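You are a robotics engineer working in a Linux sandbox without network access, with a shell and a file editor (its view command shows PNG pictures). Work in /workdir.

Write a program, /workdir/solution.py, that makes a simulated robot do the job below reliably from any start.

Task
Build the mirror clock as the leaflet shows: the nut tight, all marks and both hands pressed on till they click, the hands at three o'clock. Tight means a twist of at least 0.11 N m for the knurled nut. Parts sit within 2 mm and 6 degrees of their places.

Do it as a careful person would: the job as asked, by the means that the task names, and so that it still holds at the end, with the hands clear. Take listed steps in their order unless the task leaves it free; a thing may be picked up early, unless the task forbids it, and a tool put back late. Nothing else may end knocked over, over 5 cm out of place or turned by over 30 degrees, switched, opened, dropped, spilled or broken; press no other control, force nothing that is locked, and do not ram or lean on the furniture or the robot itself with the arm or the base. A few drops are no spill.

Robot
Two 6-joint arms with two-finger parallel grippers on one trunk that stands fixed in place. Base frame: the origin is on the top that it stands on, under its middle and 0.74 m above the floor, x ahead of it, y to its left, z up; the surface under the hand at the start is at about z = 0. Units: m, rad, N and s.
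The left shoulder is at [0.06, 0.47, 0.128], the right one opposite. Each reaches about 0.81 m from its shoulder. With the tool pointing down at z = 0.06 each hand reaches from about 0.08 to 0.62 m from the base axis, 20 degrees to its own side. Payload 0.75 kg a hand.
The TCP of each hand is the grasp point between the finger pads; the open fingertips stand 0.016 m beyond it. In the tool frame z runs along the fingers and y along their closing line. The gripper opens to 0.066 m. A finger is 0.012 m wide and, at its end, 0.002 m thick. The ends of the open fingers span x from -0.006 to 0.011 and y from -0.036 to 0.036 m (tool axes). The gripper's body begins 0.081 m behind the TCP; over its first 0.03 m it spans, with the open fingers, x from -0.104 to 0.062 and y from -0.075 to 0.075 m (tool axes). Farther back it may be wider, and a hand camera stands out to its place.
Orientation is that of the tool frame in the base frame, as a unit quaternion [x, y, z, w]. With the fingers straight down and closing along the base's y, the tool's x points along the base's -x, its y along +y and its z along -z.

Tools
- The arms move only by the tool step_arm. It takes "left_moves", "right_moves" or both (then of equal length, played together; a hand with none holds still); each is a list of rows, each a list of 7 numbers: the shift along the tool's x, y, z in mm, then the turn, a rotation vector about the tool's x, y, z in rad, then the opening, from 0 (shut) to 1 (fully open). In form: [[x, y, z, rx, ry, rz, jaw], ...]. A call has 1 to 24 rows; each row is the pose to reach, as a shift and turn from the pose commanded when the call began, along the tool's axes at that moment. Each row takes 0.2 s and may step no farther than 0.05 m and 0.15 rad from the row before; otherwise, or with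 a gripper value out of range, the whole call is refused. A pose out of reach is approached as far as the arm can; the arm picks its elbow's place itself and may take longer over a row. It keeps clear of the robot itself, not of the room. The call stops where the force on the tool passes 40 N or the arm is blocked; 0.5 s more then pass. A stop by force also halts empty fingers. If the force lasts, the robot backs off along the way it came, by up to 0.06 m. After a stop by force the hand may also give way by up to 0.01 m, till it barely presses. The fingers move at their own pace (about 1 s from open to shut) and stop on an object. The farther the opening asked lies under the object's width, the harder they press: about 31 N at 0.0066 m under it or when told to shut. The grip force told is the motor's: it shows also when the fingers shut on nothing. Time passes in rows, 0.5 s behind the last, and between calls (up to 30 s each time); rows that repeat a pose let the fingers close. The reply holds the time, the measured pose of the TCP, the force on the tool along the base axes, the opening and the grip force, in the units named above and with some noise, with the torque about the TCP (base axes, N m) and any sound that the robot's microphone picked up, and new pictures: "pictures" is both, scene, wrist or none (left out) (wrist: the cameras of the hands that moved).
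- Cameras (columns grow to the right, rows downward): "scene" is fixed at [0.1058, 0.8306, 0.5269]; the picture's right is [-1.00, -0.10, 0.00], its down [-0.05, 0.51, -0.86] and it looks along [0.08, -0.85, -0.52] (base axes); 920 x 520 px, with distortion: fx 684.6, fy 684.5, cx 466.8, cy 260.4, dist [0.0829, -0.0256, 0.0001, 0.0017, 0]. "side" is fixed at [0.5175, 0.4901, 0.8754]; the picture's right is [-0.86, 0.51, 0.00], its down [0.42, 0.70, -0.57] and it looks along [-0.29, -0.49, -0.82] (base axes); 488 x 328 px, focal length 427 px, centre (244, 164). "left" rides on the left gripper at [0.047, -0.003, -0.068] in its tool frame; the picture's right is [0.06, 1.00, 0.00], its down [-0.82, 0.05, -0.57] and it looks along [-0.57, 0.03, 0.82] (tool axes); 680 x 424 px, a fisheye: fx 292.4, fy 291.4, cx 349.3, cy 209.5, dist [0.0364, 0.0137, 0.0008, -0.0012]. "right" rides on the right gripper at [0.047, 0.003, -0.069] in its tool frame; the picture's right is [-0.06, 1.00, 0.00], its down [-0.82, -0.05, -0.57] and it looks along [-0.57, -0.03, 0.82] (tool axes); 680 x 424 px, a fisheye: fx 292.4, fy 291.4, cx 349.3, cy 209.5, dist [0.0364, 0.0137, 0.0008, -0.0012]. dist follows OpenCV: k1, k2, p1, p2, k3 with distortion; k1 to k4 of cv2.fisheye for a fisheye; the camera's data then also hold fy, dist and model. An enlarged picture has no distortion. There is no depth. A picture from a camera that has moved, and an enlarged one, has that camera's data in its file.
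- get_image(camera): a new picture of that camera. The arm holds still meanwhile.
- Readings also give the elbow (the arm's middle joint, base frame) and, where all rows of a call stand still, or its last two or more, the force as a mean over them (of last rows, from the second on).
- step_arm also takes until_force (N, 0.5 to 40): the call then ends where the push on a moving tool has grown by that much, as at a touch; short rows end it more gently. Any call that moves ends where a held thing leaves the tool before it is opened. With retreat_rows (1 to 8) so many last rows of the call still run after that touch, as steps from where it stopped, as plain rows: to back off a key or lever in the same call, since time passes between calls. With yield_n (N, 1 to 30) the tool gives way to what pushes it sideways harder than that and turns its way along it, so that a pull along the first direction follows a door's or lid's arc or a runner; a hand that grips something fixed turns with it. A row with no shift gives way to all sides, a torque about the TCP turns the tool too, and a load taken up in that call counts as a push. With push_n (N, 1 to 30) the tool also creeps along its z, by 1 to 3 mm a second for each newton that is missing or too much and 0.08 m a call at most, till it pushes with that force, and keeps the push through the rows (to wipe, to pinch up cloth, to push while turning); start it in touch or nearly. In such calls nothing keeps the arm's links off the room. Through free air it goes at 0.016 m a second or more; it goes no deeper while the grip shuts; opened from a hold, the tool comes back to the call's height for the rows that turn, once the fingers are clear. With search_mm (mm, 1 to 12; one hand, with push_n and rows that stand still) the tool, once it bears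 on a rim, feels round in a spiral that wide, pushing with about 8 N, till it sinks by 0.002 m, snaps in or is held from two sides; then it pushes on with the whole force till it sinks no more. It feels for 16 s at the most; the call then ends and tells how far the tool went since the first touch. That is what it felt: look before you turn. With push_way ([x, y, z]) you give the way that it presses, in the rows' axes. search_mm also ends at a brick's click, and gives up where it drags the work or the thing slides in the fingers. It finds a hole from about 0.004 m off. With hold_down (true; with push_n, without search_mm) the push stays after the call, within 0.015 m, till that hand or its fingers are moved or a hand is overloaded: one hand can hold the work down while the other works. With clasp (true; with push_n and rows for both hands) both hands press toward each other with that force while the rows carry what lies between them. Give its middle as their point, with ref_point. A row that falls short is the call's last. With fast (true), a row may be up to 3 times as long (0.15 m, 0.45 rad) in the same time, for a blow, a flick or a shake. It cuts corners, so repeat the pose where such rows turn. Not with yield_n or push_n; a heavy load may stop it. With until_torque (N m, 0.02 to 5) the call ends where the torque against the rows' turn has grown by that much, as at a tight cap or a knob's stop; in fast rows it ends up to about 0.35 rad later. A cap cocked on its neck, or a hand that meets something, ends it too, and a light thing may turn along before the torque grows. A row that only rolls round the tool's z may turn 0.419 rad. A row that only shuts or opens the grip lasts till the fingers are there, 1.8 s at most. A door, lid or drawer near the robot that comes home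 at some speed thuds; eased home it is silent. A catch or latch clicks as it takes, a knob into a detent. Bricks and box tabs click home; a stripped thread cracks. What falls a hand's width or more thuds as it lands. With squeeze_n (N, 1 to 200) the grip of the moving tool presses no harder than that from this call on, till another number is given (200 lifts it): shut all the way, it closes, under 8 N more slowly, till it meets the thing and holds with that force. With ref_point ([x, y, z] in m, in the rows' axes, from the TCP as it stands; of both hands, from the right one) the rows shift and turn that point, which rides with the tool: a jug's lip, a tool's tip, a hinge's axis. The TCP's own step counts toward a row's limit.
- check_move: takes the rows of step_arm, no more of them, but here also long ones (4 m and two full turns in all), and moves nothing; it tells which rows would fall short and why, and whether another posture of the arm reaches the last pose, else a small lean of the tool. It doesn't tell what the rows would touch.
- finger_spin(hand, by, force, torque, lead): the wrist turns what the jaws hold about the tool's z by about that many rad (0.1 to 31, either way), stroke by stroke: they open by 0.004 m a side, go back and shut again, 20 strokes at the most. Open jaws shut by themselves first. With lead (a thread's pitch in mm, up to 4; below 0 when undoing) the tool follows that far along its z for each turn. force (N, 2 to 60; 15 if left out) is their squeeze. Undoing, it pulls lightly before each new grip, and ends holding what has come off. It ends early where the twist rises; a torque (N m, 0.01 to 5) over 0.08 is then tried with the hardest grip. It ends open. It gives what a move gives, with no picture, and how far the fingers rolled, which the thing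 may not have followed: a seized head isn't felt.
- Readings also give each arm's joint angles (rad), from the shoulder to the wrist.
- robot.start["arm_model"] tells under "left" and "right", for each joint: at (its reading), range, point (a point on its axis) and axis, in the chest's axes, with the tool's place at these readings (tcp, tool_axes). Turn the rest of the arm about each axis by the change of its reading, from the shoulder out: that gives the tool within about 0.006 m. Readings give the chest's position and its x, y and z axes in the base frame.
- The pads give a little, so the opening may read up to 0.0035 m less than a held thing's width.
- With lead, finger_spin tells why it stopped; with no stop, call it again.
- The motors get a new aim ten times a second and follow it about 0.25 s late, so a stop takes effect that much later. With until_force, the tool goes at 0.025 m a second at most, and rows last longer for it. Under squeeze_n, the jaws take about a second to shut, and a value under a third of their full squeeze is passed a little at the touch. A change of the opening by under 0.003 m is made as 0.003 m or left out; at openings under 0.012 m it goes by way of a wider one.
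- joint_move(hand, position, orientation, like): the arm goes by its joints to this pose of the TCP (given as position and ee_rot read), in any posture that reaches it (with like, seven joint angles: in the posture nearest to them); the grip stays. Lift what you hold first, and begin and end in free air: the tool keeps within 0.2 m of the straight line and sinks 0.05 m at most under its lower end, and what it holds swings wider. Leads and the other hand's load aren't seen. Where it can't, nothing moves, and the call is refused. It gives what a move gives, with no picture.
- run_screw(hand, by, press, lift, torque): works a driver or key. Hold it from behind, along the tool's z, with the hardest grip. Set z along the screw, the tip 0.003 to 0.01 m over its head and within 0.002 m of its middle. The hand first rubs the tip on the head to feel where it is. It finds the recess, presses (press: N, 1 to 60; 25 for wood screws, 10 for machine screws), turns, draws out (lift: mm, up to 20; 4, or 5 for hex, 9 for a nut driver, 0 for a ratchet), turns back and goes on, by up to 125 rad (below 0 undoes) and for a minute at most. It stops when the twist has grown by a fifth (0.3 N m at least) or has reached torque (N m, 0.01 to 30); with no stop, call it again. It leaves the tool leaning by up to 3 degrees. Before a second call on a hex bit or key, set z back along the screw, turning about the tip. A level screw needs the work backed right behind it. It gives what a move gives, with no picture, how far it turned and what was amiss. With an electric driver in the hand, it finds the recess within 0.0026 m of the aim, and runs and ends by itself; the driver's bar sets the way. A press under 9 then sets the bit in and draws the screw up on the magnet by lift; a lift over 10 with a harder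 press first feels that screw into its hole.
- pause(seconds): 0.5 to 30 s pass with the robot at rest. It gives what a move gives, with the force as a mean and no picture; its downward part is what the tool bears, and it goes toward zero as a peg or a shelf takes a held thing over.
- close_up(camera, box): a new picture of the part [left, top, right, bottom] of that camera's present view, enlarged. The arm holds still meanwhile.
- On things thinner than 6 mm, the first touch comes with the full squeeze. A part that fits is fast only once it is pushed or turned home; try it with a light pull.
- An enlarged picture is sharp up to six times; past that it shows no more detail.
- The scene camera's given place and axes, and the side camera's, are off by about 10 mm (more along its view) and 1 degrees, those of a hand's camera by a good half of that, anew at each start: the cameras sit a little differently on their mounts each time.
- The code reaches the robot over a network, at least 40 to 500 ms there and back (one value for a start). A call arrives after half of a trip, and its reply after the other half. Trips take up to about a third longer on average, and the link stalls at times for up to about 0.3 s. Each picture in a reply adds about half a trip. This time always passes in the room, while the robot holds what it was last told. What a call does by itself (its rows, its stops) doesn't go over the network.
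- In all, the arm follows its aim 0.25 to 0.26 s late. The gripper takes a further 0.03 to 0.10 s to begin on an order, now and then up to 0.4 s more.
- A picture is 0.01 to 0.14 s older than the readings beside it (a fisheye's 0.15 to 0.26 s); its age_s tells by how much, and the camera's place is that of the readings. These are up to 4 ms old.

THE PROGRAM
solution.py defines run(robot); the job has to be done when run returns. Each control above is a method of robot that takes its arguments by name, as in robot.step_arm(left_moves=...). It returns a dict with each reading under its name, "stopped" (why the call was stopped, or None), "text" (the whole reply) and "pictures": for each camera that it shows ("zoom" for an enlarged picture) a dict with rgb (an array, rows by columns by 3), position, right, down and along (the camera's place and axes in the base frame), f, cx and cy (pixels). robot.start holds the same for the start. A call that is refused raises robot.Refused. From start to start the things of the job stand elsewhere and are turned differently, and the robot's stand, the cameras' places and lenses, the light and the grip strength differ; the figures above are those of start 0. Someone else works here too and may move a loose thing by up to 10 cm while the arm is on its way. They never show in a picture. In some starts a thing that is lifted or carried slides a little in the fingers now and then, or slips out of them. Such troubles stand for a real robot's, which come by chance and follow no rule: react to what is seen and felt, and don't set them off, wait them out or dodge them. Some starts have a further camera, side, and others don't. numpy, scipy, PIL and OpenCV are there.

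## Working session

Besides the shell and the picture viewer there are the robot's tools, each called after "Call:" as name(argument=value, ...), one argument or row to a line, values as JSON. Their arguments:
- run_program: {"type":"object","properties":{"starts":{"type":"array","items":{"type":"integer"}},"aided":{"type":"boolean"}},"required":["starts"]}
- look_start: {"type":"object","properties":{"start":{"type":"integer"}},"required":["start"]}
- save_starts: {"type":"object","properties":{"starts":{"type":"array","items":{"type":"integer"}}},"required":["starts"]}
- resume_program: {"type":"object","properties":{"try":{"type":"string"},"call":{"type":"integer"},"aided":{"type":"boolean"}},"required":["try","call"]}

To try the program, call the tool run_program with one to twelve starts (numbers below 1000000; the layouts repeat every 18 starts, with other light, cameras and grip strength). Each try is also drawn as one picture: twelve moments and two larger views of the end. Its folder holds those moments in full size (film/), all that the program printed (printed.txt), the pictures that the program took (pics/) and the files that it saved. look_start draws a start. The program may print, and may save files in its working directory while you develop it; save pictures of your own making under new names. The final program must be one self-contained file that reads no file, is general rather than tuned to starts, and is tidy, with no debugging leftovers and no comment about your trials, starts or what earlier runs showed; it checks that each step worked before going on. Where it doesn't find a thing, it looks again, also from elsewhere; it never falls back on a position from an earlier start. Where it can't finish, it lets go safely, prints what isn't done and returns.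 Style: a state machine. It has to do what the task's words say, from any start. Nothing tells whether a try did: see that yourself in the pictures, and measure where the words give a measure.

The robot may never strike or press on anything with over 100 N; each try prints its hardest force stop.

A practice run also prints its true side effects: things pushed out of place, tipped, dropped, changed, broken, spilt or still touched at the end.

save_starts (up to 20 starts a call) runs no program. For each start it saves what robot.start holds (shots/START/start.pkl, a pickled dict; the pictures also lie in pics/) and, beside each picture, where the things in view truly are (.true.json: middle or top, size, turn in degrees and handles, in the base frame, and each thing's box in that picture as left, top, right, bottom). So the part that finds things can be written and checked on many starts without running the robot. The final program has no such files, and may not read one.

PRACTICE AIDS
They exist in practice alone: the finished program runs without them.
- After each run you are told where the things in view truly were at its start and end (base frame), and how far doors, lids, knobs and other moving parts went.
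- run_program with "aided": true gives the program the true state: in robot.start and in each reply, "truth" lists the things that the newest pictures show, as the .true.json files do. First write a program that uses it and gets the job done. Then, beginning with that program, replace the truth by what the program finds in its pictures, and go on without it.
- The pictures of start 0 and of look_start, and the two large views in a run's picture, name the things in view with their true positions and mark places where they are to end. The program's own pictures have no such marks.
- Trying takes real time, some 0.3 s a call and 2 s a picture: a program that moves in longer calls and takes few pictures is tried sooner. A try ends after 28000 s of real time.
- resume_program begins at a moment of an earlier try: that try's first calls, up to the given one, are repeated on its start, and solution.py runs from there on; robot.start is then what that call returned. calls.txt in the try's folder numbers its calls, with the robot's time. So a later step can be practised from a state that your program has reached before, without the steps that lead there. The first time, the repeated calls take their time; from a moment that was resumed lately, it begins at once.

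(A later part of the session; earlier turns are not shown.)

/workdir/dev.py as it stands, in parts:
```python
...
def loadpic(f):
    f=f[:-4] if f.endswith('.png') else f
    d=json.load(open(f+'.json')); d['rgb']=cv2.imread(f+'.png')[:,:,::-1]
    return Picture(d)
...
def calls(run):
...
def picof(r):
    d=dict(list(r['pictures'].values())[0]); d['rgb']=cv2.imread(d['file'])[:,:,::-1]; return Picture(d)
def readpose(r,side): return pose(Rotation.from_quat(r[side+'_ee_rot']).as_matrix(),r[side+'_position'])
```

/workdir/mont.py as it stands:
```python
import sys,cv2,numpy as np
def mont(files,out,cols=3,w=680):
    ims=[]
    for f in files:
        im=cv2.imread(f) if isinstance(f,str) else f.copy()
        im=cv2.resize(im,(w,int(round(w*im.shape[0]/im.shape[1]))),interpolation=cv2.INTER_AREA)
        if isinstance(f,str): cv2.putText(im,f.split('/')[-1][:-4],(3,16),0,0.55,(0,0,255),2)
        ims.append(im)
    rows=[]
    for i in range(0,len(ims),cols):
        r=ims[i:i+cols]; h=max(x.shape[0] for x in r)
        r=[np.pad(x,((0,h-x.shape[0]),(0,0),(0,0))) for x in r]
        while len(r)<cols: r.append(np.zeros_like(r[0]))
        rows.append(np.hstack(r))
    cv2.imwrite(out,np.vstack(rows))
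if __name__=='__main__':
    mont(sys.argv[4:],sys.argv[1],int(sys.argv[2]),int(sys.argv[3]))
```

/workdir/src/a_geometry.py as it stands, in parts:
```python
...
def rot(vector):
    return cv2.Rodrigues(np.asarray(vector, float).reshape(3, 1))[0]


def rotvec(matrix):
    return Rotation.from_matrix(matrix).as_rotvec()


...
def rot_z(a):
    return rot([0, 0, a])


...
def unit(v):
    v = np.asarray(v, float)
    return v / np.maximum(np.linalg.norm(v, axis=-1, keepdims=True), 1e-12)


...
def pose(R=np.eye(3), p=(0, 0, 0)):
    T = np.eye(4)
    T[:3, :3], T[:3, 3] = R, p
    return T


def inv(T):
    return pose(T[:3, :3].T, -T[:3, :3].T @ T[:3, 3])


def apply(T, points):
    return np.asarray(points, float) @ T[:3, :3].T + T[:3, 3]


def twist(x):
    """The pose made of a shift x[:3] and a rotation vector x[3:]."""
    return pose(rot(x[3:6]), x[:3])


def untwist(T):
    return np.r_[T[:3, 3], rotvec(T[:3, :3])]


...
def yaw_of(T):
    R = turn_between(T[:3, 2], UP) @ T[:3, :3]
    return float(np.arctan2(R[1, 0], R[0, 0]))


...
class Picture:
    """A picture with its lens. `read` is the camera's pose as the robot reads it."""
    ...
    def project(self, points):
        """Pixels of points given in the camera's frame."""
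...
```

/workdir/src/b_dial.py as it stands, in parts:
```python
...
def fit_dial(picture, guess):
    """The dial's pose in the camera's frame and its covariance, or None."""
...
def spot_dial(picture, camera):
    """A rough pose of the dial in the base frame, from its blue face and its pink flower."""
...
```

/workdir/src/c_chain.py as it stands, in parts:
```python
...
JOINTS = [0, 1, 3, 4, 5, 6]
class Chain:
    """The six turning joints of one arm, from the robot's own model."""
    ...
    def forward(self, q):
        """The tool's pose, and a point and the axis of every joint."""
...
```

Call:
run_program(
  starts=[0,5,12,16],
)

```text
start 0: the program ran to its end; ended at 197 s after 153 calls; force stops 0; side effects: none; picture: runs/005_start0/film.png
truly, at the start (base frame, m): centre rosette middle [0.378, 0.243, 0.013], turned -49.0 degrees; yellow round mark middle [0.259, -0.241, 0.016], turned -152.0 degrees; green round mark middle [0.287, -0.365, 0.011], turned -179.0 degrees; red diamond mark middle [0.32, -0.182, 0.016], turned -39.0 degrees; green round mark middle [0.157, -0.161, 0.011], turned -91.0 degrees; yellow round mark middle [0.165, -0.278, 0.012], turned -74.0 degrees; red diamond mark middle [0.215, -0.24, 0.016], turned 12.0 degrees; yellow round mark middle [0.272, 0.162, 0.016], turned 29.0 degrees; green round mark middle [0.27, 0.22, 0.016], turned 46.0 degrees; red diamond mark middle [0.158, 0.359, 0.008], turned -61.0 degrees; green round mark middle [0.117, 0.213, 0.008], turned 60.0 degrees; yellow round mark middle [0.218, 0.183, 0.016], turned 1.0 degrees; red diamond mark middle [0.115, 0.106, 0.008], turned -130.0 degrees; knurled nut middle [0.374, -0.329, 0.013], turned 102.0 degrees; hour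 hand middle [0.372, 0.149, 0.013], turned 147.0 degrees; minute hand middle [0.399, -0.248, 0.015], turned 155.0 degrees
truly, at the end (base frame, m): centre rosette middle [0.378, 0.243, 0.013], turned -49.0 degrees; yellow round mark middle [0.259, -0.241, 0.016], turned -152.0 degrees; green round mark middle [0.287, -0.365, 0.011], turned -179.0 degrees; red diamond mark middle [0.32, -0.182, 0.016], turned -39.0 degrees; green round mark middle [0.157, -0.161, 0.011], turned -91.0 degrees; yellow round mark middle [0.165, -0.278, 0.012], turned -74.0 degrees; red diamond mark middle [0.215, -0.24, 0.016], turned 12.0 degrees; yellow round mark middle [0.272, 0.162, 0.016], turned 29.0 degrees; green round mark middle [0.27, 0.22, 0.016], turned 46.0 degrees; red diamond mark middle [0.158, 0.359, 0.008], turned -61.0 degrees; green round mark middle [0.117, 0.213, 0.008], turned 60.0 degrees; yellow round mark middle [0.218, 0.183, 0.016], turned 1.0 degrees; red diamond mark middle [0.115, 0.106, 0.008], turned -130.0 degrees; knurled nut middle [0.374, -0.329, 0.013], turned 102.0 degrees; hour hand middle [0.372, 0.149, 0.013], turned 147.0 degrees; minute hand middle [0.399, -0.248, 0.015], turned 155.0 degrees

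start 5: the program ran to its end; ended at 180 s after 156 calls; force stops 0; side effects: none; picture: runs/005_start5/film.png
truly, at the start (base frame, m): centre rosette middle [0.352, 0.383, 0.012], turned -26.0 degrees; yellow round mark middle [0.272, -0.192, 0.016], turned -73.0 degrees; green round mark middle [0.271, -0.244, 0.016], turned -137.0 degrees; red diamond mark middle [0.339, -0.174, 0.016], turned -97.0 degrees; green round mark middle [0.196, -0.13, 0.016], turned 65.0 degrees; yellow round mark middle [0.205, -0.286, 0.016], turned 0.0 degrees; red diamond mark middle [0.215, -0.19, 0.016], turned 12.0 degrees; yellow round mark middle [0.284, 0.189, 0.016], turned -8.0 degrees; green round mark middle [0.29, 0.253, 0.016], turned 34.0 degrees; red diamond mark middle [0.28, 0.334, 0.016], turned -4.0 degrees; green round mark middle [0.166, 0.358, 0.012], turned -150.0 degrees; yellow round mark middle [0.121, 0.293, 0.008], turned -74.0 degrees; red diamond mark middle [0.164, 0.21, 0.011], turned -48.0 degrees; knurled nut middle [0.32, -0.308, 0.009], turned 164.0 degrees; hour hand middle [0.385, 0.239, 0.013], turned 89.0 degrees; minute hand middle [0.414, -0.163, 0.015], turned -161.0 degrees
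truly, at the end (base frame, m): centre rosette middle [0.352, 0.383, 0.012], turned -26.0 degrees; yellow round mark middle [0.272, -0.192, 0.016], turned -73.0 degrees; green round mark middle [0.271, -0.244, 0.016], turned -137.0 degrees; red diamond mark middle [0.339, -0.174, 0.016], turned -97.0 degrees; green round mark middle [0.196, -0.13, 0.016], turned 65.0 degrees; yellow round mark middle [0.205, -0.286, 0.016], turned 0.0 degrees; red diamond mark middle [0.215, -0.19, 0.016], turned 12.0 degrees; yellow round mark middle [0.284, 0.189, 0.016], turned -8.0 degrees; green round mark middle [0.29, 0.253, 0.016], turned 34.0 degrees; red diamond mark middle [0.28, 0.334, 0.016], turned -4.0 degrees; green round mark middle [0.166, 0.358, 0.012], turned -150.0 degrees; yellow round mark middle [0.121, 0.293, 0.008], turned -74.0 degrees; red diamond mark middle [0.164, 0.21, 0.011], turned -48.0 degrees; knurled nut middle [0.32, -0.308, 0.009], turned 164.0 degrees; hour hand middle [0.385, 0.239, 0.013], turned 89.0 degrees; minute hand middle [0.414, -0.163, 0.015], turned -161.0 degrees

start 12: the program ran to its end; ended at 195 s after 149 calls; force stops 0; side effects: none; picture: runs/005_start12/film.png
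truly, at the start (base frame, m): centre rosette middle [0.289, 0.242, 0.013], turned -156.0 degrees; yellow round mark middle [0.197, -0.231, 0.016], turned -20.0 degrees; green round mark middle [0.204, -0.302, 0.016], turned 37.0 degrees; red diamond mark middle [0.22, -0.182, 0.016], turned -39.0 degrees; green round mark middle [0.135, -0.162, 0.016], turned -161.0 degrees; yellow round mark middle [0.127, -0.332, 0.016], turned -167.0 degrees; red diamond mark middle [0.078, -0.273, 0.016], turned -139.0 degrees; yellow round mark middle [0.172, 0.162, 0.016], turned 29.0 degrees; green round mark middle [0.17, 0.22, 0.016], turned 46.0 degrees; red diamond mark middle [0.17, 0.28, 0.016], turned 63.0 degrees; green round mark middle [0.15, 0.329, 0.016], turned 48.0 degrees; yellow round mark middle [0.091, 0.235, 0.016], turned -153.0 degrees; red diamond mark middle [0.104, 0.169, 0.016], turned -18.0 degrees; knurled nut middle [0.245, -0.347, 0.013], turned -174.0 degrees; hour hand middle [0.292, 0.159, 0.013], turned 175.0 degrees; minute hand middle [0.294, -0.207, 0.015], turned 41.0 degrees
truly, at the end (base frame, m): centre rosette middle [0.289, 0.242, 0.013], turned -156.0 degrees; yellow round mark middle [0.197, -0.231, 0.016], turned -20.0 degrees; green round mark middle [0.204, -0.302, 0.016], turned 37.0 degrees; red diamond mark middle [0.22, -0.182, 0.016], turned -39.0 degrees; green round mark middle [0.135, -0.162, 0.016], turned -161.0 degrees; yellow round mark middle [0.127, -0.332, 0.016], turned -167.0 degrees; red diamond mark middle [0.078, -0.273, 0.016], turned -139.0 degrees; yellow round mark middle [0.172, 0.162, 0.016], turned 29.0 degrees; green round mark middle [0.17, 0.22, 0.016], turned 46.0 degrees; red diamond mark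 middle [0.17, 0.28, 0.016], turned 63.0 degrees; green round mark middle [0.15, 0.329, 0.016], turned 48.0 degrees; yellow round mark middle [0.091, 0.235, 0.016], turned -153.0 degrees; red diamond mark middle [0.104, 0.169, 0.016], turned -18.0 degrees; knurled nut middle [0.245, -0.347, 0.013], turned -174.0 degrees; hour hand middle [0.292, 0.159, 0.013], turned 175.0 degrees; minute hand middle [0.294, -0.207, 0.015], turned 41.0 degrees

start 16: the program ran to its end; ended at 206 s after 150 calls; force stops 0; side effects: none; picture: runs/005_start16/film.png
truly, at the start (base frame, m): centre rosette middle [0.399, 0.217, 0.013], turned 97.0 degrees; yellow round mark middle [0.22, -0.204, 0.016], turned 18.0 degrees; green round mark middle [0.192, -0.306, 0.016], turned -130.0 degrees; red diamond mark middle [0.286, -0.177, 0.016], turned 71.0 degrees; green round mark middle [0.163, -0.164, 0.016], turned 7.0 degrees; yellow round mark middle [0.145, -0.291, 0.016], turned 123.0 degrees; red diamond mark middle [0.132, -0.215, 0.016], turned 40.0 degrees; yellow round mark middle [0.222, 0.162, 0.016], turned 29.0 degrees; green round mark middle [0.22, 0.22, 0.016], turned 46.0 degrees; red diamond mark middle [0.185, 0.351, 0.01], turned 3.0 degrees; green round mark middle [0.054, 0.232, 0.008], turned 148.0 degrees; yellow round mark middle [0.162, 0.222, 0.016], turned 97.0 degrees; red diamond mark middle [0.041, 0.124, 0.008], turned 72.0 degrees; knurled nut middle [0.263, -0.257, 0.013], turned 14.0 degrees; hour hand middle [0.328, 0.198, 0.013], turned 99.0 degrees; minute hand middle [0.346, -0.235, 0.015], turned -170.0 degrees
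truly, at the end (base frame, m): centre rosette middle [0.399, 0.217, 0.013], turned 97.0 degrees; yellow round mark middle [0.22, -0.204, 0.016], turned 18.0 degrees; green round mark middle [0.192, -0.306, 0.016], turned -130.0 degrees; red diamond mark middle [0.286, -0.177, 0.016], turned 71.0 degrees; green round mark middle [0.163, -0.164, 0.016], turned 7.0 degrees; yellow round mark middle [0.145, -0.291, 0.016], turned 123.0 degrees; red diamond mark middle [0.132, -0.215, 0.016], turned 40.0 degrees; yellow round mark middle [0.222, 0.162, 0.016], turned 29.0 degrees; green round mark middle [0.22, 0.22, 0.016], turned 46.0 degrees; red diamond mark middle [0.185, 0.351, 0.01], turned 3.0 degrees; green round mark middle [0.054, 0.232, 0.008], turned 148.0 degrees; yellow round mark middle [0.162, 0.222, 0.016], turned 97.0 degrees; red diamond mark middle [0.041, 0.124, 0.008], turned 72.0 degrees; knurled nut middle [0.263, -0.257, 0.013], turned 14.0 degrees; hour hand middle [0.328, 0.198, 0.013], turned 99.0 degrees; minute hand middle [0.346, -0.235, 0.015], turned -170.0 degrees
```

```bash
cd /workdir; grep -h "JM\|short" runs/005_start0/log.txt | cut -c1-200| head; cat > t3.py <<'E'
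from dev import *
data={}
for s in [0,5,12,16]:
    C=calls(f'005_start{s}'); st=C[0][2]
    D=None
    for side in ('left','right'):
        p=loadpic(f'runs/005_start{s}/pics/000_{side}'); d=spot_dial(p,p.read)
        if d is not None: D=pose(p=d[:3,3])
    for side in ('left','right'):
        V=[]; E=np.eye(4); prevq=None; fails=0
        for name,kw,r in C:
            if name=='step_arm' and side+'_moves' in kw:
                q=np.array(r[side+'_joint angles'])[JOINTS]
                if r['pictures']:
                    p=picof(r); f=fit_dial(p,inv(p.read)@E@D)
                    if f is None:
                        d=spot_dial(p,p.read)
                        if d is not None: f=fit_dial(p,inv(p.read)@pose(p=d[:3,3]))
                    if f is None: fails+=1
                    else:
                        W=p.read@f[0]
                        if abs(yaw_of(W))>0.15: print('bad yaw',r['pictures'][side]['file']); continue
                        E=W@inv(D)
                        V.append(dict(q=q,dq=q-prevq,read=p.read,tool=readpose(r,side),dial=f[0],cov=f[1],n=f[2],file=r['pictures'][side]['file'],F=np.r_[r[side+'_ft_force'],r[side+'_torque']]))
                prevq=q
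        data[s,side]=(st,V); print(s,side,len(V),fails)
pickle.dump(data,open('my/kin.pkl','wb'))
for v in data[5,'right'][1]:
    W=v['read']@v['dial']; print(np.round(v['q'],2),W[:3,3]*1000,np.degrees(rotvec(W[:3,:3])).round(2),v['n'])
E
python3 t3.py
```

```text
left hand would fall short: row 1 (row 1: the arm is stretched; short by 0.025 m and 0.087 rad; no clear posture reaches the last pose from here; it does with the tool turned by [-0.524, 0.052, 0.0] r
left hand would fall short: row 1 (row 1: joint 5 at its end (1 is at the shoulder); short by 0.065 m and 0.279 rad; no clear posture reaches the last pose from here)
left hand would fall short: row 1 (row 1: the arm is stretched; short by 0.003 m and 0.017 rad; no clear posture reaches the last pose from here; it does with the tool turned by [-0.209, -0.14, 0.052]
left hand would fall short: row 1 (row 1: joint 5 at its end (1 is at the shoulder); short by 0.031 m and 0.279 rad; no clear posture reaches the last pose from here; it does with the tool turned by [
left hand would fall short: row 1 (row 1: joint 5 at its end (1 is at the shoulder); short by 0.021 m and 0.192 rad; no clear posture reaches the last pose from here; it does with the tool turned by [
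77 left JM t 96.2 cmd [0.25 0.28 0.23] err [-2.4  1.4 -7.1] None
78 left JM t 97.0 cmd [0.25 0.28 0.23] err [-2.4  1.4 -6.9] None
79 left JM t 98.1 cmd [0.25 0.33 0.2 ] err [-0.1 -1.2 -3.1] None
right hand would fall short: row 1 (row 1: the arm is stretched; short by 0.034 m and 0.733 rad; no clear posture reaches the last pose from here)
right hand would fall short: row 1 (row 1: the arm is stretched; short by 0.037 m and 0.262 rad; no clear posture reaches the last pose from here; it does with the tool turned by [0.471, -0.122, -0.19
0 left 30 4
0 right 34 0
5 left 23 11
5 right 25 9
12 left 34 0
12 right 34 0
16 left 25 9
16 right 24 10
[1.23 0.61 0.89 0.14 1.56 0.87] [328.0983  33.891   39.4567] [-2.01 -5.49 -3.49] 64
[ 1.11  0.42  1.12  0.15  1.45 -0.45] [328.5858  38.8924  33.1031] [-2.57 -4.36 -3.03] 61
[1.03 0.38 1.44 0.01 1.22 0.45] [325.3267  42.0427  30.0116] [-2.41 -4.86 -1.42] 66
[ 1.12  0.48  1.15 -0.18  1.61  0.82] [337.057   41.3855  37.7975] [-1.57 -6.62 -2.39] 59
[ 1.12  0.5   1.13 -0.18  1.61  0.82] [335.6998  41.4961  37.1669] [-1.58 -6.69 -2.31] 61
[ 1.12  0.48  1.13 -0.18  1.62  0.83] [336.9552  41.6145  38.1876] [-1.48 -6.69 -2.37] 61
[ 0.95  0.7   0.86 -0.06  1.49 -0.9 ] [322.4406  51.4187  25.0508] [-2.77 -4.74 -2.93] 56
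[1.18 0.43 1.26 0.04 1.24 1.34] [325.2768  36.8477  37.2977] [-1.67 -5.08 -2.15] 75
[1.04 0.7  0.71 0.19 1.81 1.22] [330.743   31.2545  27.4427] [-3.71 -5.78 -3.94] 78
[1.04 0.73 0.71 0.19 1.81 1.21] [329.7113  31.7662  27.0306] [-3.74 -5.86 -3.85] 83
[1.04 0.7  0.72 0.19 1.8  1.22] [330.598   31.1211  27.5096] [-3.67 -5.79 -3.9 ] 79
[ 1.09  0.24  1.45 -0.08  1.35 -0.38] [333.7868  44.3257  35.2868] [-1.82 -5.18 -2.16] 52
[ 1.13  0.4   1.44 -0.4   1.13 -0.71] [318.2786  57.0898  40.0928] [-0.04 -5.09 -0.54] 55
[ 1.06  0.16  1.43 -0.02  1.48 -1.46] [334.8794  38.4487  31.0807] [-2.6  -4.88 -2.84] 49
[ 0.96  0.29  1.24 -0.1   1.52  0.41] [342.7383  38.1627  27.7134] [-2.39 -5.16 -3.09] 50
[ 0.9   0.37  1.14 -0.11  1.47 -0.89] [334.9641  45.8518  24.0207] [-2.81 -4.52 -3.2 ] 27
[ 1.39  0.41  1.27 -0.13  1.33  0.6 ] [328.7404  45.8397  52.4904] [ 0.5  -5.52 -2.05] 49
[ 1.21  0.56  1.06 -0.23  1.41 -0.71] [322.5231  51.788   41.662 ] [-0.43 -5.37 -2.26] 66
[1.22 0.54 0.91 0.04 1.55 0.92] [331.7361  36.2013  40.5323] [-1.13 -5.43 -3.86] 69
[0.86 0.44 1.3  0.19 1.29 1.16] [322.7408  34.451   16.4194] [-4.03 -4.19 -1.93] 51
[ 0.91  0.71  0.78  0.01  1.71 -0.46] [329.4846  45.9794  19.9184] [-3.74 -5.07 -3.48] 54
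[ 0.91  0.75  0.76  0.01  1.72 -0.46] [328.0327  46.9152  19.4541] [-3.81 -5.13 -3.43] 55
[ 0.91  0.72  0.77  0.01  1.72 -0.46] [329.4005  46.4035  20.1795] [-3.71 -5.06 -3.55] 58
[ 0.93  0.53  1.21  0.06  1.44 -0.37] [324.9178  43.8776  21.8272] [-3.66 -4.87 -1.96] 61
[ 0.91  0.18  1.76  0.54  0.96 -0.4 ] [312.8898  37.3658  19.4774] [-4.09 -2.26 -0.23] 62
```

```bash
cd /workdir; cat > t4.py <<'E'
from dev import *
data=pickle.load(open('my/kin.pkl','rb'))
def gravity(ch,q):
    tool,P,A=ch.forward(q)
    wrist=P[4]
    masses=[(1,0.8,0.5*(P[1]+P[2])),(2,0.75,0.5*(P[2]+wrist)),(5,0.9,wrist+0.09*tool[:3,2])]
    return np.array([sum(m*9.81*np.cross(A[j],c-P[j])[2]*-1 for k,m,c in masses if k>=j) for j in range(6)])
def prep(st,side,V):
    ch=Chain(st,side)
    p=Picture(st['pictures'][side]|{'rgb':np.zeros((2,2,3),np.uint8)}); M=inv(ch.forward(ch.at)[0])@p.read
    for v in V:
        v['g']=gravity(ch,v['q']); v['fk']=ch.forward(v['q'])
    return ch
def predict(v,dq,mount,base=None,links=None):
    _,P,A=v['fk']; T=np.eye(4)
    if base is not None: T=pose(p=P[0])@twist(base)@pose(p=-P[0])
    for j in range(6):
        R=rot(A[j]*dq[j]); T=T@pose(R,P[j]-R@P[j])
        if links is not None and j==1: T=T@pose(p=links[0]*unit(P[2]-P[1]))
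        if links is not None and j==2: T=T@pose(p=links[1]*unit(P[4]-P[2]))
    return T@v['read']@twist(mount)
if __name__=='__main__':
  for terms in [('off','mount'),('off','mount','sag'),('off','mount','sag','back'),('off','mount','sag','back','gain'),('off','mount','sag','back','base','links'),('off','mount','sag','back','gain','base','links','sin')]:
    print(terms)
    for s in [0,5,12,16]:
      for side in ('left','right'):
        st,V=data[s,side]; ch=prep(st,side,V)
        spec=dict(off=[0.05]*6,mount=[.005]*3+[.01]*3,sag=[0.01]*6,back=[0.01]*6,gain=[0.03]*6,base=[.003]*3+[.01]*3,links=[.002]*2,sin=[0.02]*6)
        sl={};k=0
        for t in terms: sl[t]=slice(k,k+len(spec[t])); k+=len(spec[t])
        sig=np.concatenate([spec[t] for t in terms])
        D0=np.mean([(v['read']@v['dial'])[:3,3] for v in V],0); qm=np.mean([v['q'] for v in V],0)
        def res(x):
            P={t:x[sl[t]]*sig[sl[t]] for t in terms}; D=pose(rot_z(x[k+2]*0.01),[D0[0]+x[k]*0.01,D0[1]+x[k+1]*0.01,0.036+x[k+3]*0.002]); out=[]
            for v in V:
                dq=P['off']+P.get('sag',0)*v['g']+P.get('back',0)*np.clip(v['dq']/0.01,-1,1)+P.get('gain',0)*(v['q']-qm)+P.get('sin',0)*(v['q']-qm)**2
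                out.append(untwist(inv(D)@predict(v,dq,P['mount'],P.get('base'),P.get('links'))@v['dial']))
            return np.array(out),P,D
        f=lambda x:np.r_[(res(x)[0]/([0.0005]*3+[0.002]*3)).ravel(),x[:k],x[k+2:]]
        x=least_squares(f,np.zeros(k+4),loss='soft_l1',max_nfev=12).x
        r,P,D=res(x)
        print(' ',s,side[0],'rms',(r.std(0)*1000).round(2),'D',(D[:3,3]*1000).round(1),*[f"{t}{(P[t]*1000).round(1 if t in('sag','back') else 0)}" for t in terms if t==terms[-1] or len(terms)==4])
E
python3 t4.py
```

```text
('off', 'mount')
  0 l rms [0.32 0.43 0.35 1.42 1.75 0.55] D [306.1  -8.   35.5] mount[-5. -1. -6. -4.  3.  2.]
  0 r rms [0.94 1.23 1.58 4.4  3.46 0.76] D [303.2  -9.5  35.3] mount[-1.  1.  4. -6. -1.  1.]
  5 l rms [0.37 0.36 0.38 2.17 1.49 1.28] D [305.   38.3  35.8] mount[ -2.   4. -13.  -5.   5.   2.]
  5 r rms [0.48 0.38 0.56 2.35 1.39 0.86] D [306.2  46.3  34.7] mount[ 3. -4. -3.  4. -3. -7.]
  12 l rms [0.55 0.48 0.41 0.98 1.08 1.06] D [209.6  -9.6  34.5] mount[-2.  1.  9. -3. -2. -0.]
  12 r rms [0.38 0.64 0.46 1.57 0.84 1.05] D [206.4 -12.1  36.7] mount[ 1.  4.  1. -2. -2. -1.]
  16 l rms [0.37 0.33 0.55 1.64 2.4  0.73] D [266.3  -9.4  35.6] mount[-1.  4. -8. -1. -3. -3.]
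  16 r rms [1.34 1.08 0.45 1.88 2.5  2.44] D [248.1  -9.8  36.5] mount[-5. -5.  5.  3. -3. -4.]
('off', 'mount', 'sag')
  0 l rms [0.73 0.87 0.62 4.96 2.64 1.31] D [308.  -11.2  35.8] sag[-0.  -0.5 -0.9  0.1  0.3  0. ]
  0 r rms [0.93 1.22 1.57 4.31 3.37 0.77] D [303.2  -9.8  35.3] sag[-0.   0.  -2.5  2.4 -0.2  0. ]
  5 l rms [0.43 0.41 0.39 2.22 1.51 1.33] D [306.   38.2  35.2] sag[ 0.  -0.4  0.6  1.5 -3.5 -0. ]
  5 r rms [0.53 0.4  0.51 2.4  1.27 1.03] D [310.3  43.2  35.7] sag[-0.   0.5  1.2 -3.5  1.1  0. ]
  12 l rms [0.4  0.49 0.39 0.87 1.12 0.72] D [210.5  -9.8  35.2] sag[ 0.  -0.1 -0.  -1.8 -2.8 -0. ]
  12 r rms [1.02 0.76 0.48 2.03 1.05 0.99] D [206.2 -13.1  35.9] sag[-0.  -0.1 -0.4  0.4  0.  -0. ]
  16 l rms [1.34 0.68 0.52 2.04 2.44 1.18] D [262.5  -7.7  35.7] sag[ 0.   1.3  2.   1.3  1.4 -0. ]
  16 r rms [0.88 0.57 0.33 1.63 2.17 2.04] D [253.5 -12.9  36.9] sag[ 0.   0.1 -0.8 -2.9 -2.3 -0. ]
('off', 'mount', 'sag', 'back')
  0 l rms [0.47 0.44 0.44 4.33 2.27 1.13] D [307.2  -9.9  35.8] off[ 10.   4.  -7. -33.  17.  13.] mount[-4. -1. -3. -0.  0.  0.] sag[ 0.  -0.2 -0.8  0.2  0.5  0. ] back[ 0.7 -0.5  0.1  0.4 -0.5  0. ]
  0 r rms [0.92 1.2  1.56 4.33 3.33 0.76] D [302.9  -9.8  35.4] off[  8.   5.   2. -24.  32.  37.] mount[-1.  1.  4. -6. -1.  1.] sag[ 0.   0.  -2.3  3.5  0.6  0. ] back[ 0.1  0.3  0.4  0.3  0.2 -0.1]
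  5 l rms [0.48 0.46 0.37 2.18 1.75 1.4 ] D [305.2  38.6  35.1] off[-19.   3.  -2.  52.  16.  51.] mount[ -3.   5. -14.  -6.   6.   2.] sag[-0.  -0.3  0.9  3.2 -1.1  0. ] back[-0.4  1.5  1.9  0.9  1.2  0.5]
  5 r rms [0.48 0.35 0.56 1.92 1.24 0.97] D [307.9  45.5  35.5] off[-38.  -1.  -5. 111.  12. -84.] mount[ 3. -3. -4.  3. -3. -6.] sag[ 0.   0.1  1.2 -7.8  2.4 -0. ] back[ 0.2 -0.2 -0.6 -0.4 -0.2  0.1]
  12 l rms [0.6  0.46 0.37 0.89 1.14 0.81] D [208.9  -9.2  36.5] off[ 15.   4.   2. -52.   1. -13.] mount[-2.  2.  9. -3. -2. -0.] sag[-0.   0.  -1.2 -0.7 -1.7 -0. ] back[-0.6 -0.4 -0.4  0.6 -0.2 -0. ]
  12 r rms [0.34 0.59 0.46 1.38 0.83 1.07] D [206.3 -11.9  36.7] off[ 10.  -3.  19. -22.  12.  18.] mount[ 1.  4.  1. -2. -3. -2.] sag[ 0.  -0.1 -6.2  0.3  5.8 -0.1] back[-0.1  0.3  0.3 -0.2  0.4 -0.4]
  16 l rms [0.32 0.29 0.51 1.66 2.46 0.85] D [265.9  -9.9  35.2] off[ 13.   4.  12. -49. -42.   8.] mount[-1.  4. -8. -1. -3. -3.] sag[-0.   0.  -2.5 -4.2  4.9  0. ] back[ 0.4  0.5  1.2 -0.3  1.1  0.1]
  16 r rms [0.9  0.59 0.31 1.44 2.2  2.1 ] D [253.8 -12.7  36.9] off[ 12.   5.  -6. -50.  41. -80.] mount[-6. -9. 10.  4. -2. -4.] sag[-0.   0.  -0.7 -1.8 -2.5 -0. ] back[ 1.   0.4  0.3 -1.6  0.2  0.3]
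('off', 'mount', 'sag', 'back', 'gain')
  0 l rms [0.24 0.2  0.23 1.15 1.44 0.69] D [305.5  -7.5  35.5] gain[ 6.  5.  8. -4.  8.  1.]
  0 r rms [0.91 1.12 1.62 4.38 3.55 0.81] D [302.3  -8.9  35.9] gain[2. 3. 7. 2. 8. 0.]
  5 l rms [0.43 0.27 0.3  2.19 1.36 1.29] D [304.6  41.1  35.3] gain[14.  8.  6. -1.  1. -0.]
  5 r rms [0.28 0.32 0.42 1.89 1.29 1.08] D [306.3  45.6  35.8] gain[  6. -10.   7.   3.   4.   1.]
  12 l rms [0.66 0.33 0.31 0.83 1.67 1.11] D [209.3 -10.1  36.4] gain[-5. -0.  6.  5.  6. -1.]
  12 r rms [0.28 0.43 0.26 1.2  0.78 1.02] D [206.5 -10.6  35.4] gain[ 1.  7. 10. -1.  6.  0.]
  16 l rms [0.23 0.25 0.44 1.54 2.45 1.01] D [265.8  -9.1  35.6] gain[  5. -12.   4.   1.   2.   0.]
  16 r rms [0.6  0.51 0.13 1.31 1.92 1.59] D [250.9 -11.2  36.3] gain[ 1. -3.  6. -1.  6.  0.]
('off', 'mount', 'sag', 'back', 'base', 'links')
  0 l rms [0.43 0.4  0.43 4.29 2.24 1.02] D [307.3 -10.6  35.8] links[0. 0.]
  0 r rms [0.95 1.23 1.57 4.32 3.45 0.7 ] D [302.1  -8.1  36. ] links[0. 0.]
  5 l rms [0.48 0.4  0.28 2.22 1.64 1.42] D [307.7  37.6  35.3] links[1. 1.]
  5 r rms [0.29 0.29 0.31 1.36 1.2  1.26] D [311.   48.1  35.8] links[2. 3.]
  12 l rms [0.51 0.49 0.39 0.97 1.1  0.75] D [208.8  -8.8  36.4] links[-0. -0.]
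  12 r rms [0.22 0.37 0.29 1.26 0.96 0.53] D [207.8 -10.4  36.1] links[1. 1.]
  16 l rms [0.22 0.22 0.23 1.42 2.48 0.62] D [263.9 -11.6  35.7] links[1. 2.]
  16 r rms [0.98 0.57 0.28 1.35 2.07 2.26] D [253.5 -12.5  36.7] links[-0.  0.]
('off', 'mount', 'sag', 'back', 'gain', 'base', 'links', 'sin')
  0 l rms [0.15 0.15 0.18 0.75 1.24 0.55] D [307.4  -8.6  36. ] sin[-2. -2. -1.  6.  1.  0.]
  0 r rms [0.9  1.08 1.49 4.14 3.34 0.62] D [303.1  -8.3  35.9] sin[-2.  0.  2.  5. -0.  0.]
  5 l rms [0.28 0.2  0.22 1.94 1.34 1.06] D [305.4  38.6  35.9] sin[-3.  2. -3.  1.  0. -0.]
  5 r rms [1.02 1.46 0.81 5.47 4.48 2.51] D [317.5  42.7  35.8] sin[-0. -1. -2.  1. -1. -4.]
  12 l rms [0.23 0.18 0.29 0.89 0.8  0.8 ] D [210.6 -11.5  36. ] sin[-2. -3.  0. -4. -3. -0.]
  12 r rms [0.15 0.3  0.16 1.27 1.   0.59] D [207.7 -10.7  36. ] sin[-0. -0. -0. -3.  1. -0.]
  16 l rms [0.29 0.22 0.19 1.42 2.53 0.67] D [264.  -11.   35.7] sin[-1.  1. -1. -9.  1. -0.]
  16 r rms [0.42 0.46 0.18 1.14 1.14 1.28] D [253.7 -10.6  35.6] sin[ 8.  0.  3. -2. -4. -1.]
```

```bash
cd /workdir; cat > t5.py <<'E'
from dev import *
ims=[]
for s in range(0,8):
    st=pickle.load(open(f'shots/{s}/start.pkl','rb'))
    for side in ('left','right'):
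        p=Picture(st['pictures'][side]); M=inv(readpose(st,side))@p.read
        print(s,side,M[:3,3]*1000,np.degrees(rotvec(M[:3,:3])).round(1),p.f,p.c,p.dist,st[side+'_width'])
        P=np.array([[x,y,0.016] for x in(-0.006,0.006) for y in(-0.033,0.033)])
        uv=p.project(apply(inv(M),P))
        im=cv2.resize(p.rgb[110:260,220:500,::-1],None,fx=2,fy=2,interpolation=cv2.INTER_CUBIC)
        for u in uv: cv2.circle(im,tuple(np.round((u-[220,110])*2+0.5).astype(int)),3,(0,0,255),-1)
        ims.append(im)
mont(ims[:12],'my/m.jpg',4,500)
E
python3 t5.py
```

```text
0 left [ 46.9111  -1.4942 -67.9731] [-28.1 -26.5  83.6] [292.4 291.4] [349.3 209.5] [ 0.0364  0.0137  0.0008 -0.0012] 0.066
0 right [ 47.1387   3.1451 -68.3118] [-27.  -28.4  90.1] [292.4 291.4] [349.3 209.5] [ 0.0364  0.0137  0.0008 -0.0012] 0.066
1 left [ 46.851   -1.4526 -68.1863] [-28.  -26.5  83.6] [292.4 291.4] [349.3 209.5] [ 0.0364  0.0137  0.0008 -0.0012] 0.0659
1 right [ 46.7536   3.3033 -68.2118] [-26.8 -28.4  90.3] [292.4 291.4] [349.3 209.5] [ 0.0364  0.0137  0.0008 -0.0012] 0.0659
2 left [ 48.0476  -2.6556 -68.2912] [-27.9 -26.5  83.6] [292.4 291.4] [349.3 209.5] [ 0.0364  0.0137  0.0008 -0.0012] 0.0659
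2 right [ 47.7754   2.4422 -68.2959] [-26.8 -28.5  90.2] [292.4 291.4] [349.3 209.5] [ 0.0364  0.0137  0.0008 -0.0012] 0.0659
3 left [ 46.033   -3.4804 -68.0243] [-28.2 -26.4  83.7] [292.4 291.4] [349.3 209.5] [ 0.0364  0.0137  0.0008 -0.0012] 0.0659
3 right [ 46.8387   2.6466 -68.3853] [-26.9 -28.5  90.3] [292.4 291.4] [349.3 209.5] [ 0.0364  0.0137  0.0008 -0.0012] 0.0659
4 left [ 46.1408  -2.3427 -68.1114] [-28.  -26.5  83.6] [292.4 291.4] [349.3 209.5] [ 0.0364  0.0137  0.0008 -0.0012] 0.0659
4 right [ 46.644    3.2729 -68.7126] [-26.9 -28.5  90.2] [292.4 291.4] [349.3 209.5] [ 0.0364  0.0137  0.0008 -0.0012] 0.0659
5 left [ 46.0237  -2.5345 -67.9241] [-28.1 -26.5  83.6] [292.4 291.4] [349.3 209.5] [ 0.0364  0.0137  0.0008 -0.0012] 0.0659
5 right [ 46.699    2.5973 -68.4064] [-26.9 -28.5  90.2] [292.4 291.4] [349.3 209.5] [ 0.0364  0.0137  0.0008 -0.0012] 0.0659
6 left [ 47.2236  -3.8427 -68.1222] [-28.  -26.5  83.6] [292.4 291.4] [349.3 209.5] [ 0.0364  0.0137  0.0008 -0.0012] 0.0659
6 right [ 47.0002   2.5504 -68.2741] [-26.8 -28.7  90.3] [292.4 291.4] [349.3 209.5] [ 0.0364  0.0137  0.0008 -0.0012] 0.0659
7 left [ 45.8437  -2.6886 -68.0151] [-28.1 -26.4  83.6] [292.4 291.4] [349.3 209.5] [ 0.0364  0.0137  0.0008 -0.0012] 0.0659
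7 right [ 46.3591   2.9334 -68.4003] [-26.9 -28.5  90.2] [292.4 291.4] [349.3 209.5] [ 0.0364  0.0137  0.0008 -0.0012] 0.0659
```

View /workdir/my/m.jpg

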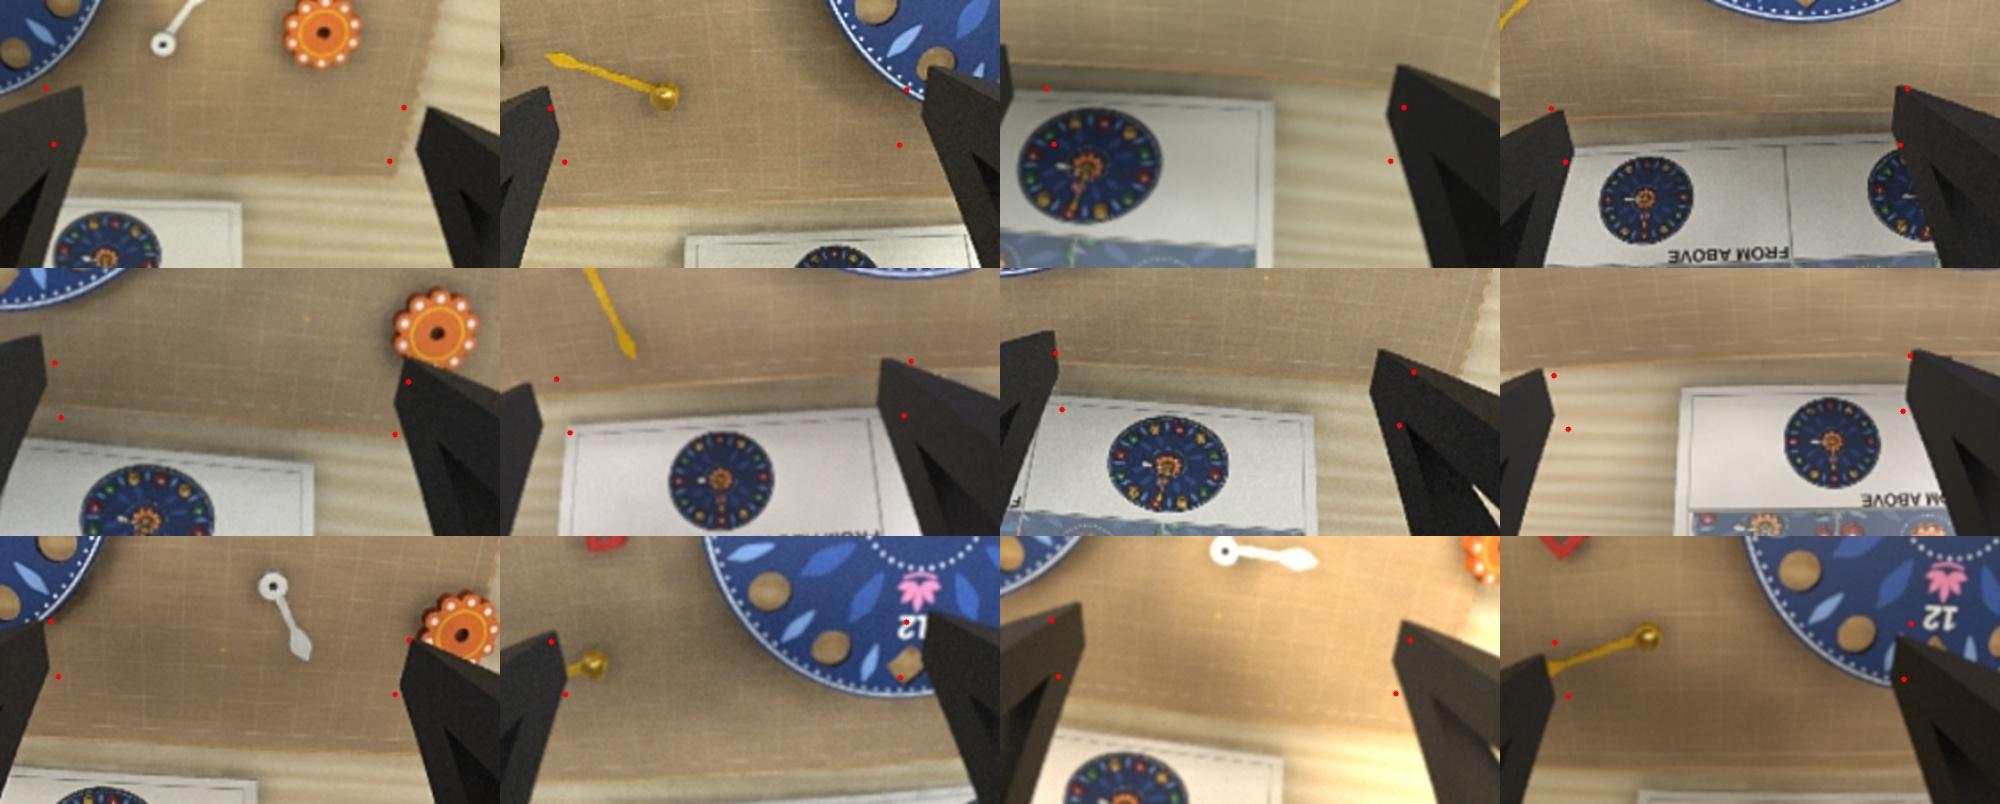

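```bash
cd /workdir; cat > t5.py <<'E'
from dev import *
data=pickle.load(open('my/kin.pkl','rb'))
for k in [(0,'left'),(5,'right')]:
    M=np.array([untwist(inv(v['tool'])@v['read']) for v in data[k][1]]); print(M.mean(0)*1000,M.std(0)*1000)
    st=data[k][0]; ch=Chain(st,k[1]); p=Picture(st['pictures'][k[1]]|{'rgb':np.zeros((2,2,3),np.uint8)})
    print(untwist(inv(ch.tool)@p.read)*1000,untwist(inv(readpose(st,k[1]))@p.read)*1000)
a=cv2.imread('runs/004_start0/pics/016_zoom.png'); b=cv2.imread('runs/003_start0/pics/014_zoom.png'); c=cv2.imread('runs/003_start0/pics/075_left.png')
g=lambda im:(255*(im/255.)**0.5).astype(np.uint8)
mont([g(a[100:440,0:340]),g(a[100:440,340:680]),g(c[120:424,200:504])],'my/m.jpg',3,660)
E
python3 t5.py
```

```text
[  47.8855   -2.7057  -68.1711 -490.4105 -460.194  1459.5913] [0.3845 0.6743 0.2682 1.395  1.1399 0.8982]
[  47.1953   -1.5812  -67.9341 -491.8915 -461.7196 1459.3585] [  46.9111   -1.4942  -67.9731 -490.6949 -461.7212 1459.4813]
[  46.7245    2.6376  -68.3695 -469.1044 -497.6332 1574.1168] [0.2621 0.3563 0.1594 0.8643 0.7665 0.7599]
[  46.6101    2.9879  -68.3056 -468.7872 -497.3929 1573.8925] [  46.699     2.5973  -68.4064 -468.6531 -497.2555 1574.4012]
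```

View /workdir/my/m.jpg

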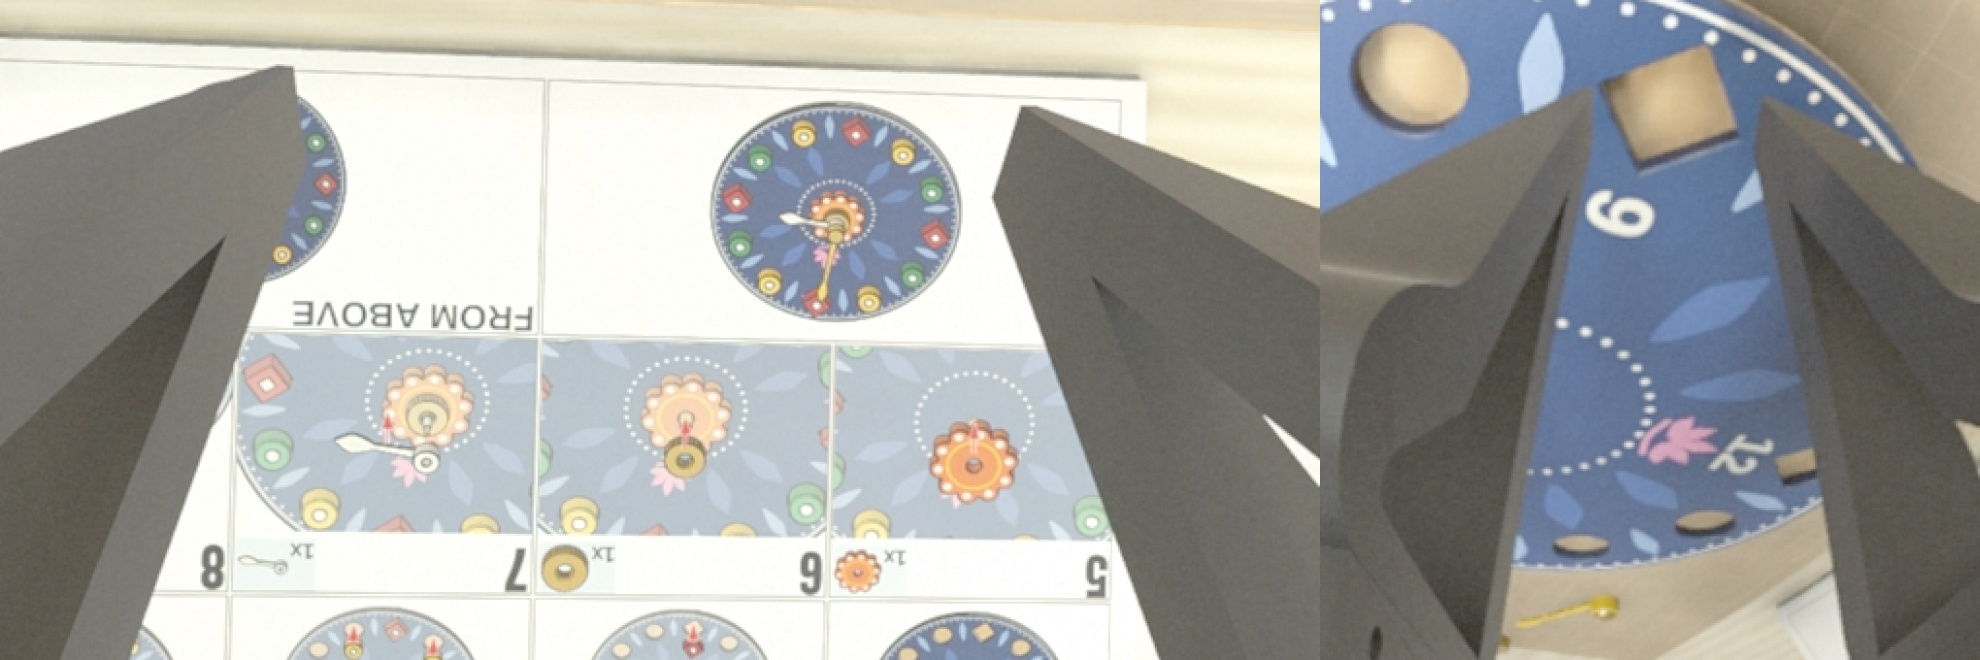

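```bash
cd /workdir; cat > t5.py <<'E'
from dev import *
L=pickle.load(open('runs/003_start0/log.pkl','rb'))
st=pickle.load(open('shots/0/start.pkl','rb')); ch=Chain(st,'left')
for r in L:
    if 'left_position' in r and r['pictures']:
        p=Picture(r['pictures']['left']); q=np.array(r['left_joint angles'])[JOINTS]
        print(np.array(r['left_position'])*1000,p.read[:3,3]*1000,(untwist(inv(readpose(r,'left'))@p.read)*1000).round(1), ((ch.forward(q)[0][:3,3]-r['left_position'])*1000).round(1),np.array(r['left_elbow'])*1000,q)
print()
for r in L[12:40]:
    if 'left_position' in r: print(np.array(r['left_position'])*1000,np.array(r['left_elbow'])*1000,np.array(r['left_joint angles'])[JOINTS],r['left_ee_rot'])
E
python3 t5.py
```

```text
[302.1  89.6  72. ] [282.4 133.9 139.9] [  48.3   -2.3  -68.  -491.4 -460.7 1459.7] [ 0.3  0.5 -0.1] [152.  325.9 380.9] [ 1.004  0.398  1.548 -0.002  1.194 -0.197]
[302.   89.7  71.8] [282.4 133.9 139.8] [  48.2   -2.2  -68.1 -491.1 -460.6 1459.8] [0.4 0.4 0.1] [152.2 325.  381.1] [ 1.004  0.398  1.548 -0.002  1.194 -0.197]
[302.   89.7  71.6] [282.3 133.9 139.6] [  48.2   -2.3  -68.1 -490.8 -460.4 1459.9] [0.4 0.4 0.3] [152.2 325.  381.1] [ 1.004  0.398  1.548 -0.002  1.194 -0.197]
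[302.1  89.9  71.3] [282.3 133.9 139.4] [  48.1   -2.5  -68.2 -490.6 -460.2 1459.9] [ 0.3  0.3 -0.4] [152.2 325.  381.1] [ 1.004  0.4    1.548 -0.002  1.194 -0.197]
[302.   90.   71.1] [282.2 133.8 139. ] [  47.9   -2.6  -68.  -490.1 -459.8 1459.8] [ 0.4  0.2 -0.2] [152.2 325.  381.1] [ 1.004  0.4    1.548 -0.002  1.194 -0.197]

[301.3  88.9  65.6] [153.9 321.9 378. ] [ 1.007  0.415  1.541  0.     1.197 -0.19 ] [0.564, 0.826, 0.003, -0.006]
[301.4  89.   65.6] [153.9 321.9 378. ] [ 1.007  0.415  1.541  0.     1.197 -0.192] [0.564, 0.826, 0.003, -0.006]
[302.5  89.7  65.7] [154.  322.  379.1] [ 1.004  0.415  1.541  0.     1.197 -0.195] [0.564, 0.826, 0.003, -0.006]
[302.5  89.7  65.8] [154.  322.  379.1] [ 1.004  0.415  1.541  0.     1.197 -0.195] [0.564, 0.826, 0.003, -0.005]
[302.3  90.1  66.1] [154.  322.  379.1] [ 1.004  0.415  1.541  0.     1.201 -0.195] [0.564, 0.826, 0.003, -0.006]
[303.2  90.8  66.2] [155.  321.8 379. ] [ 1.     0.415  1.541  0.     1.201 -0.199] [0.564, 0.826, 0.003, -0.006]
[303.4  90.6  66.5] [155.  321.8 379. ] [ 1.     0.415  1.541  0.     1.201 -0.199] [0.564, 0.826, 0.003, -0.006]
[304.7  90.1  67.7] [155.2 323.2 378.8] [ 0.998  0.414  1.536  0.     1.201 -0.201] [0.564, 0.826, 0.002, -0.005]
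[305.5  90.5  67.8] [155.2 323.2 378.8] [ 0.997  0.414  1.536  0.     1.201 -0.202] [0.564, 0.826, 0.002, -0.004]
[305.6  90.3  67.9] [155.2 323.2 378.8] [ 0.997  0.414  1.536  0.     1.201 -0.202] [0.564, 0.826, 0.002, -0.004]
[305.7  90.2  68. ] [155.2 323.2 378.8] [ 0.997  0.414  1.536  0.     1.201 -0.202] [0.564, 0.826, 0.001, -0.003]
[305.7  90.1  68. ] [155.2 323.2 378.8] [ 0.997  0.414  1.536  0.     1.201 -0.202] [0.564, 0.826, 0.001, -0.003]
[305.7  89.3  67.6] [155.2 323.2 378.8] [ 0.998  0.414  1.536  0.     1.196 -0.202] [0.564, 0.826, 0.001, -0.001]
[304.5  89.7  67. ] [155.2 323.2 378.8] [ 1.     0.414  1.539  0.     1.196 -0.201] [0.565, 0.825, 0.002, -0.002]
[304.4  89.8  67. ] [155.2 323.2 378.8] [ 1.     0.414  1.539  0.     1.196 -0.201] [0.565, 0.825, 0.002, -0.003]
[303.   90.   66.2] [153.9 322.  378.8] [ 1.002  0.414  1.543  0.     1.196 -0.199] [0.565, 0.825, 0.002, -0.004]
[302.7  90.1  65.8] [153.9 322.  378.8] [ 1.002  0.414  1.545  0.     1.194 -0.199] [0.565, 0.825, 0.002, -0.005]
[301.7  91.4  64.8] [154.  322.8 378.9] [ 1.002  0.412  1.552  0.     1.192 -0.199] [0.565, 0.825, 0.003, -0.006]
[301.3  92.   64.2] [154.  322.8 378.9] [ 1.004  0.41   1.555  0.     1.19  -0.199] [0.565, 0.825, 0.003, -0.006]
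[300.9  93.2  64.7] [153.  324.1 380. ] [ 1.004  0.407  1.559  0.     1.19  -0.199] [0.565, 0.825, 0.003, -0.006]
[300.2  93.7  64.2] [153.  324.1 380. ] [ 1.004  0.405  1.564  0.     1.187 -0.199] [0.565, 0.825, 0.003, -0.006]
[300.   94.1  63.8] [152.9 324.  381. ] [ 1.004  0.403  1.567  0.     1.185 -0.199] [0.565, 0.825, 0.003, -0.006]
[299.6  94.7  64.4] [151.9 324.8 381.1] [ 1.002  0.4    1.571  0.     1.185 -0.199] [0.565, 0.825, 0.003, -0.006]
[299.   95.7  63.8] [151.9 326.1 381. ] [ 1.002  0.398  1.576  0.     1.182 -0.199] [0.565, 0.825, 0.003, -0.006]
[299.2  95.8  63.8] [151.9 326.1 381. ] [ 1.002  0.398  1.576  0.     1.18  -0.199] [0.565, 0.825, 0.003, -0.006]
[299.3  95.9  63.9] [151.9 326.1 381. ] [ 1.002  0.398  1.578  0.     1.18  -0.199] [0.565, 0.825, 0.003, -0.006]
[299.3  95.9  64. ] [152.1 326.  382.1] [ 1.002  0.398  1.578  0.     1.18  -0.199] [0.565, 0.825, 0.003, -0.006]
```

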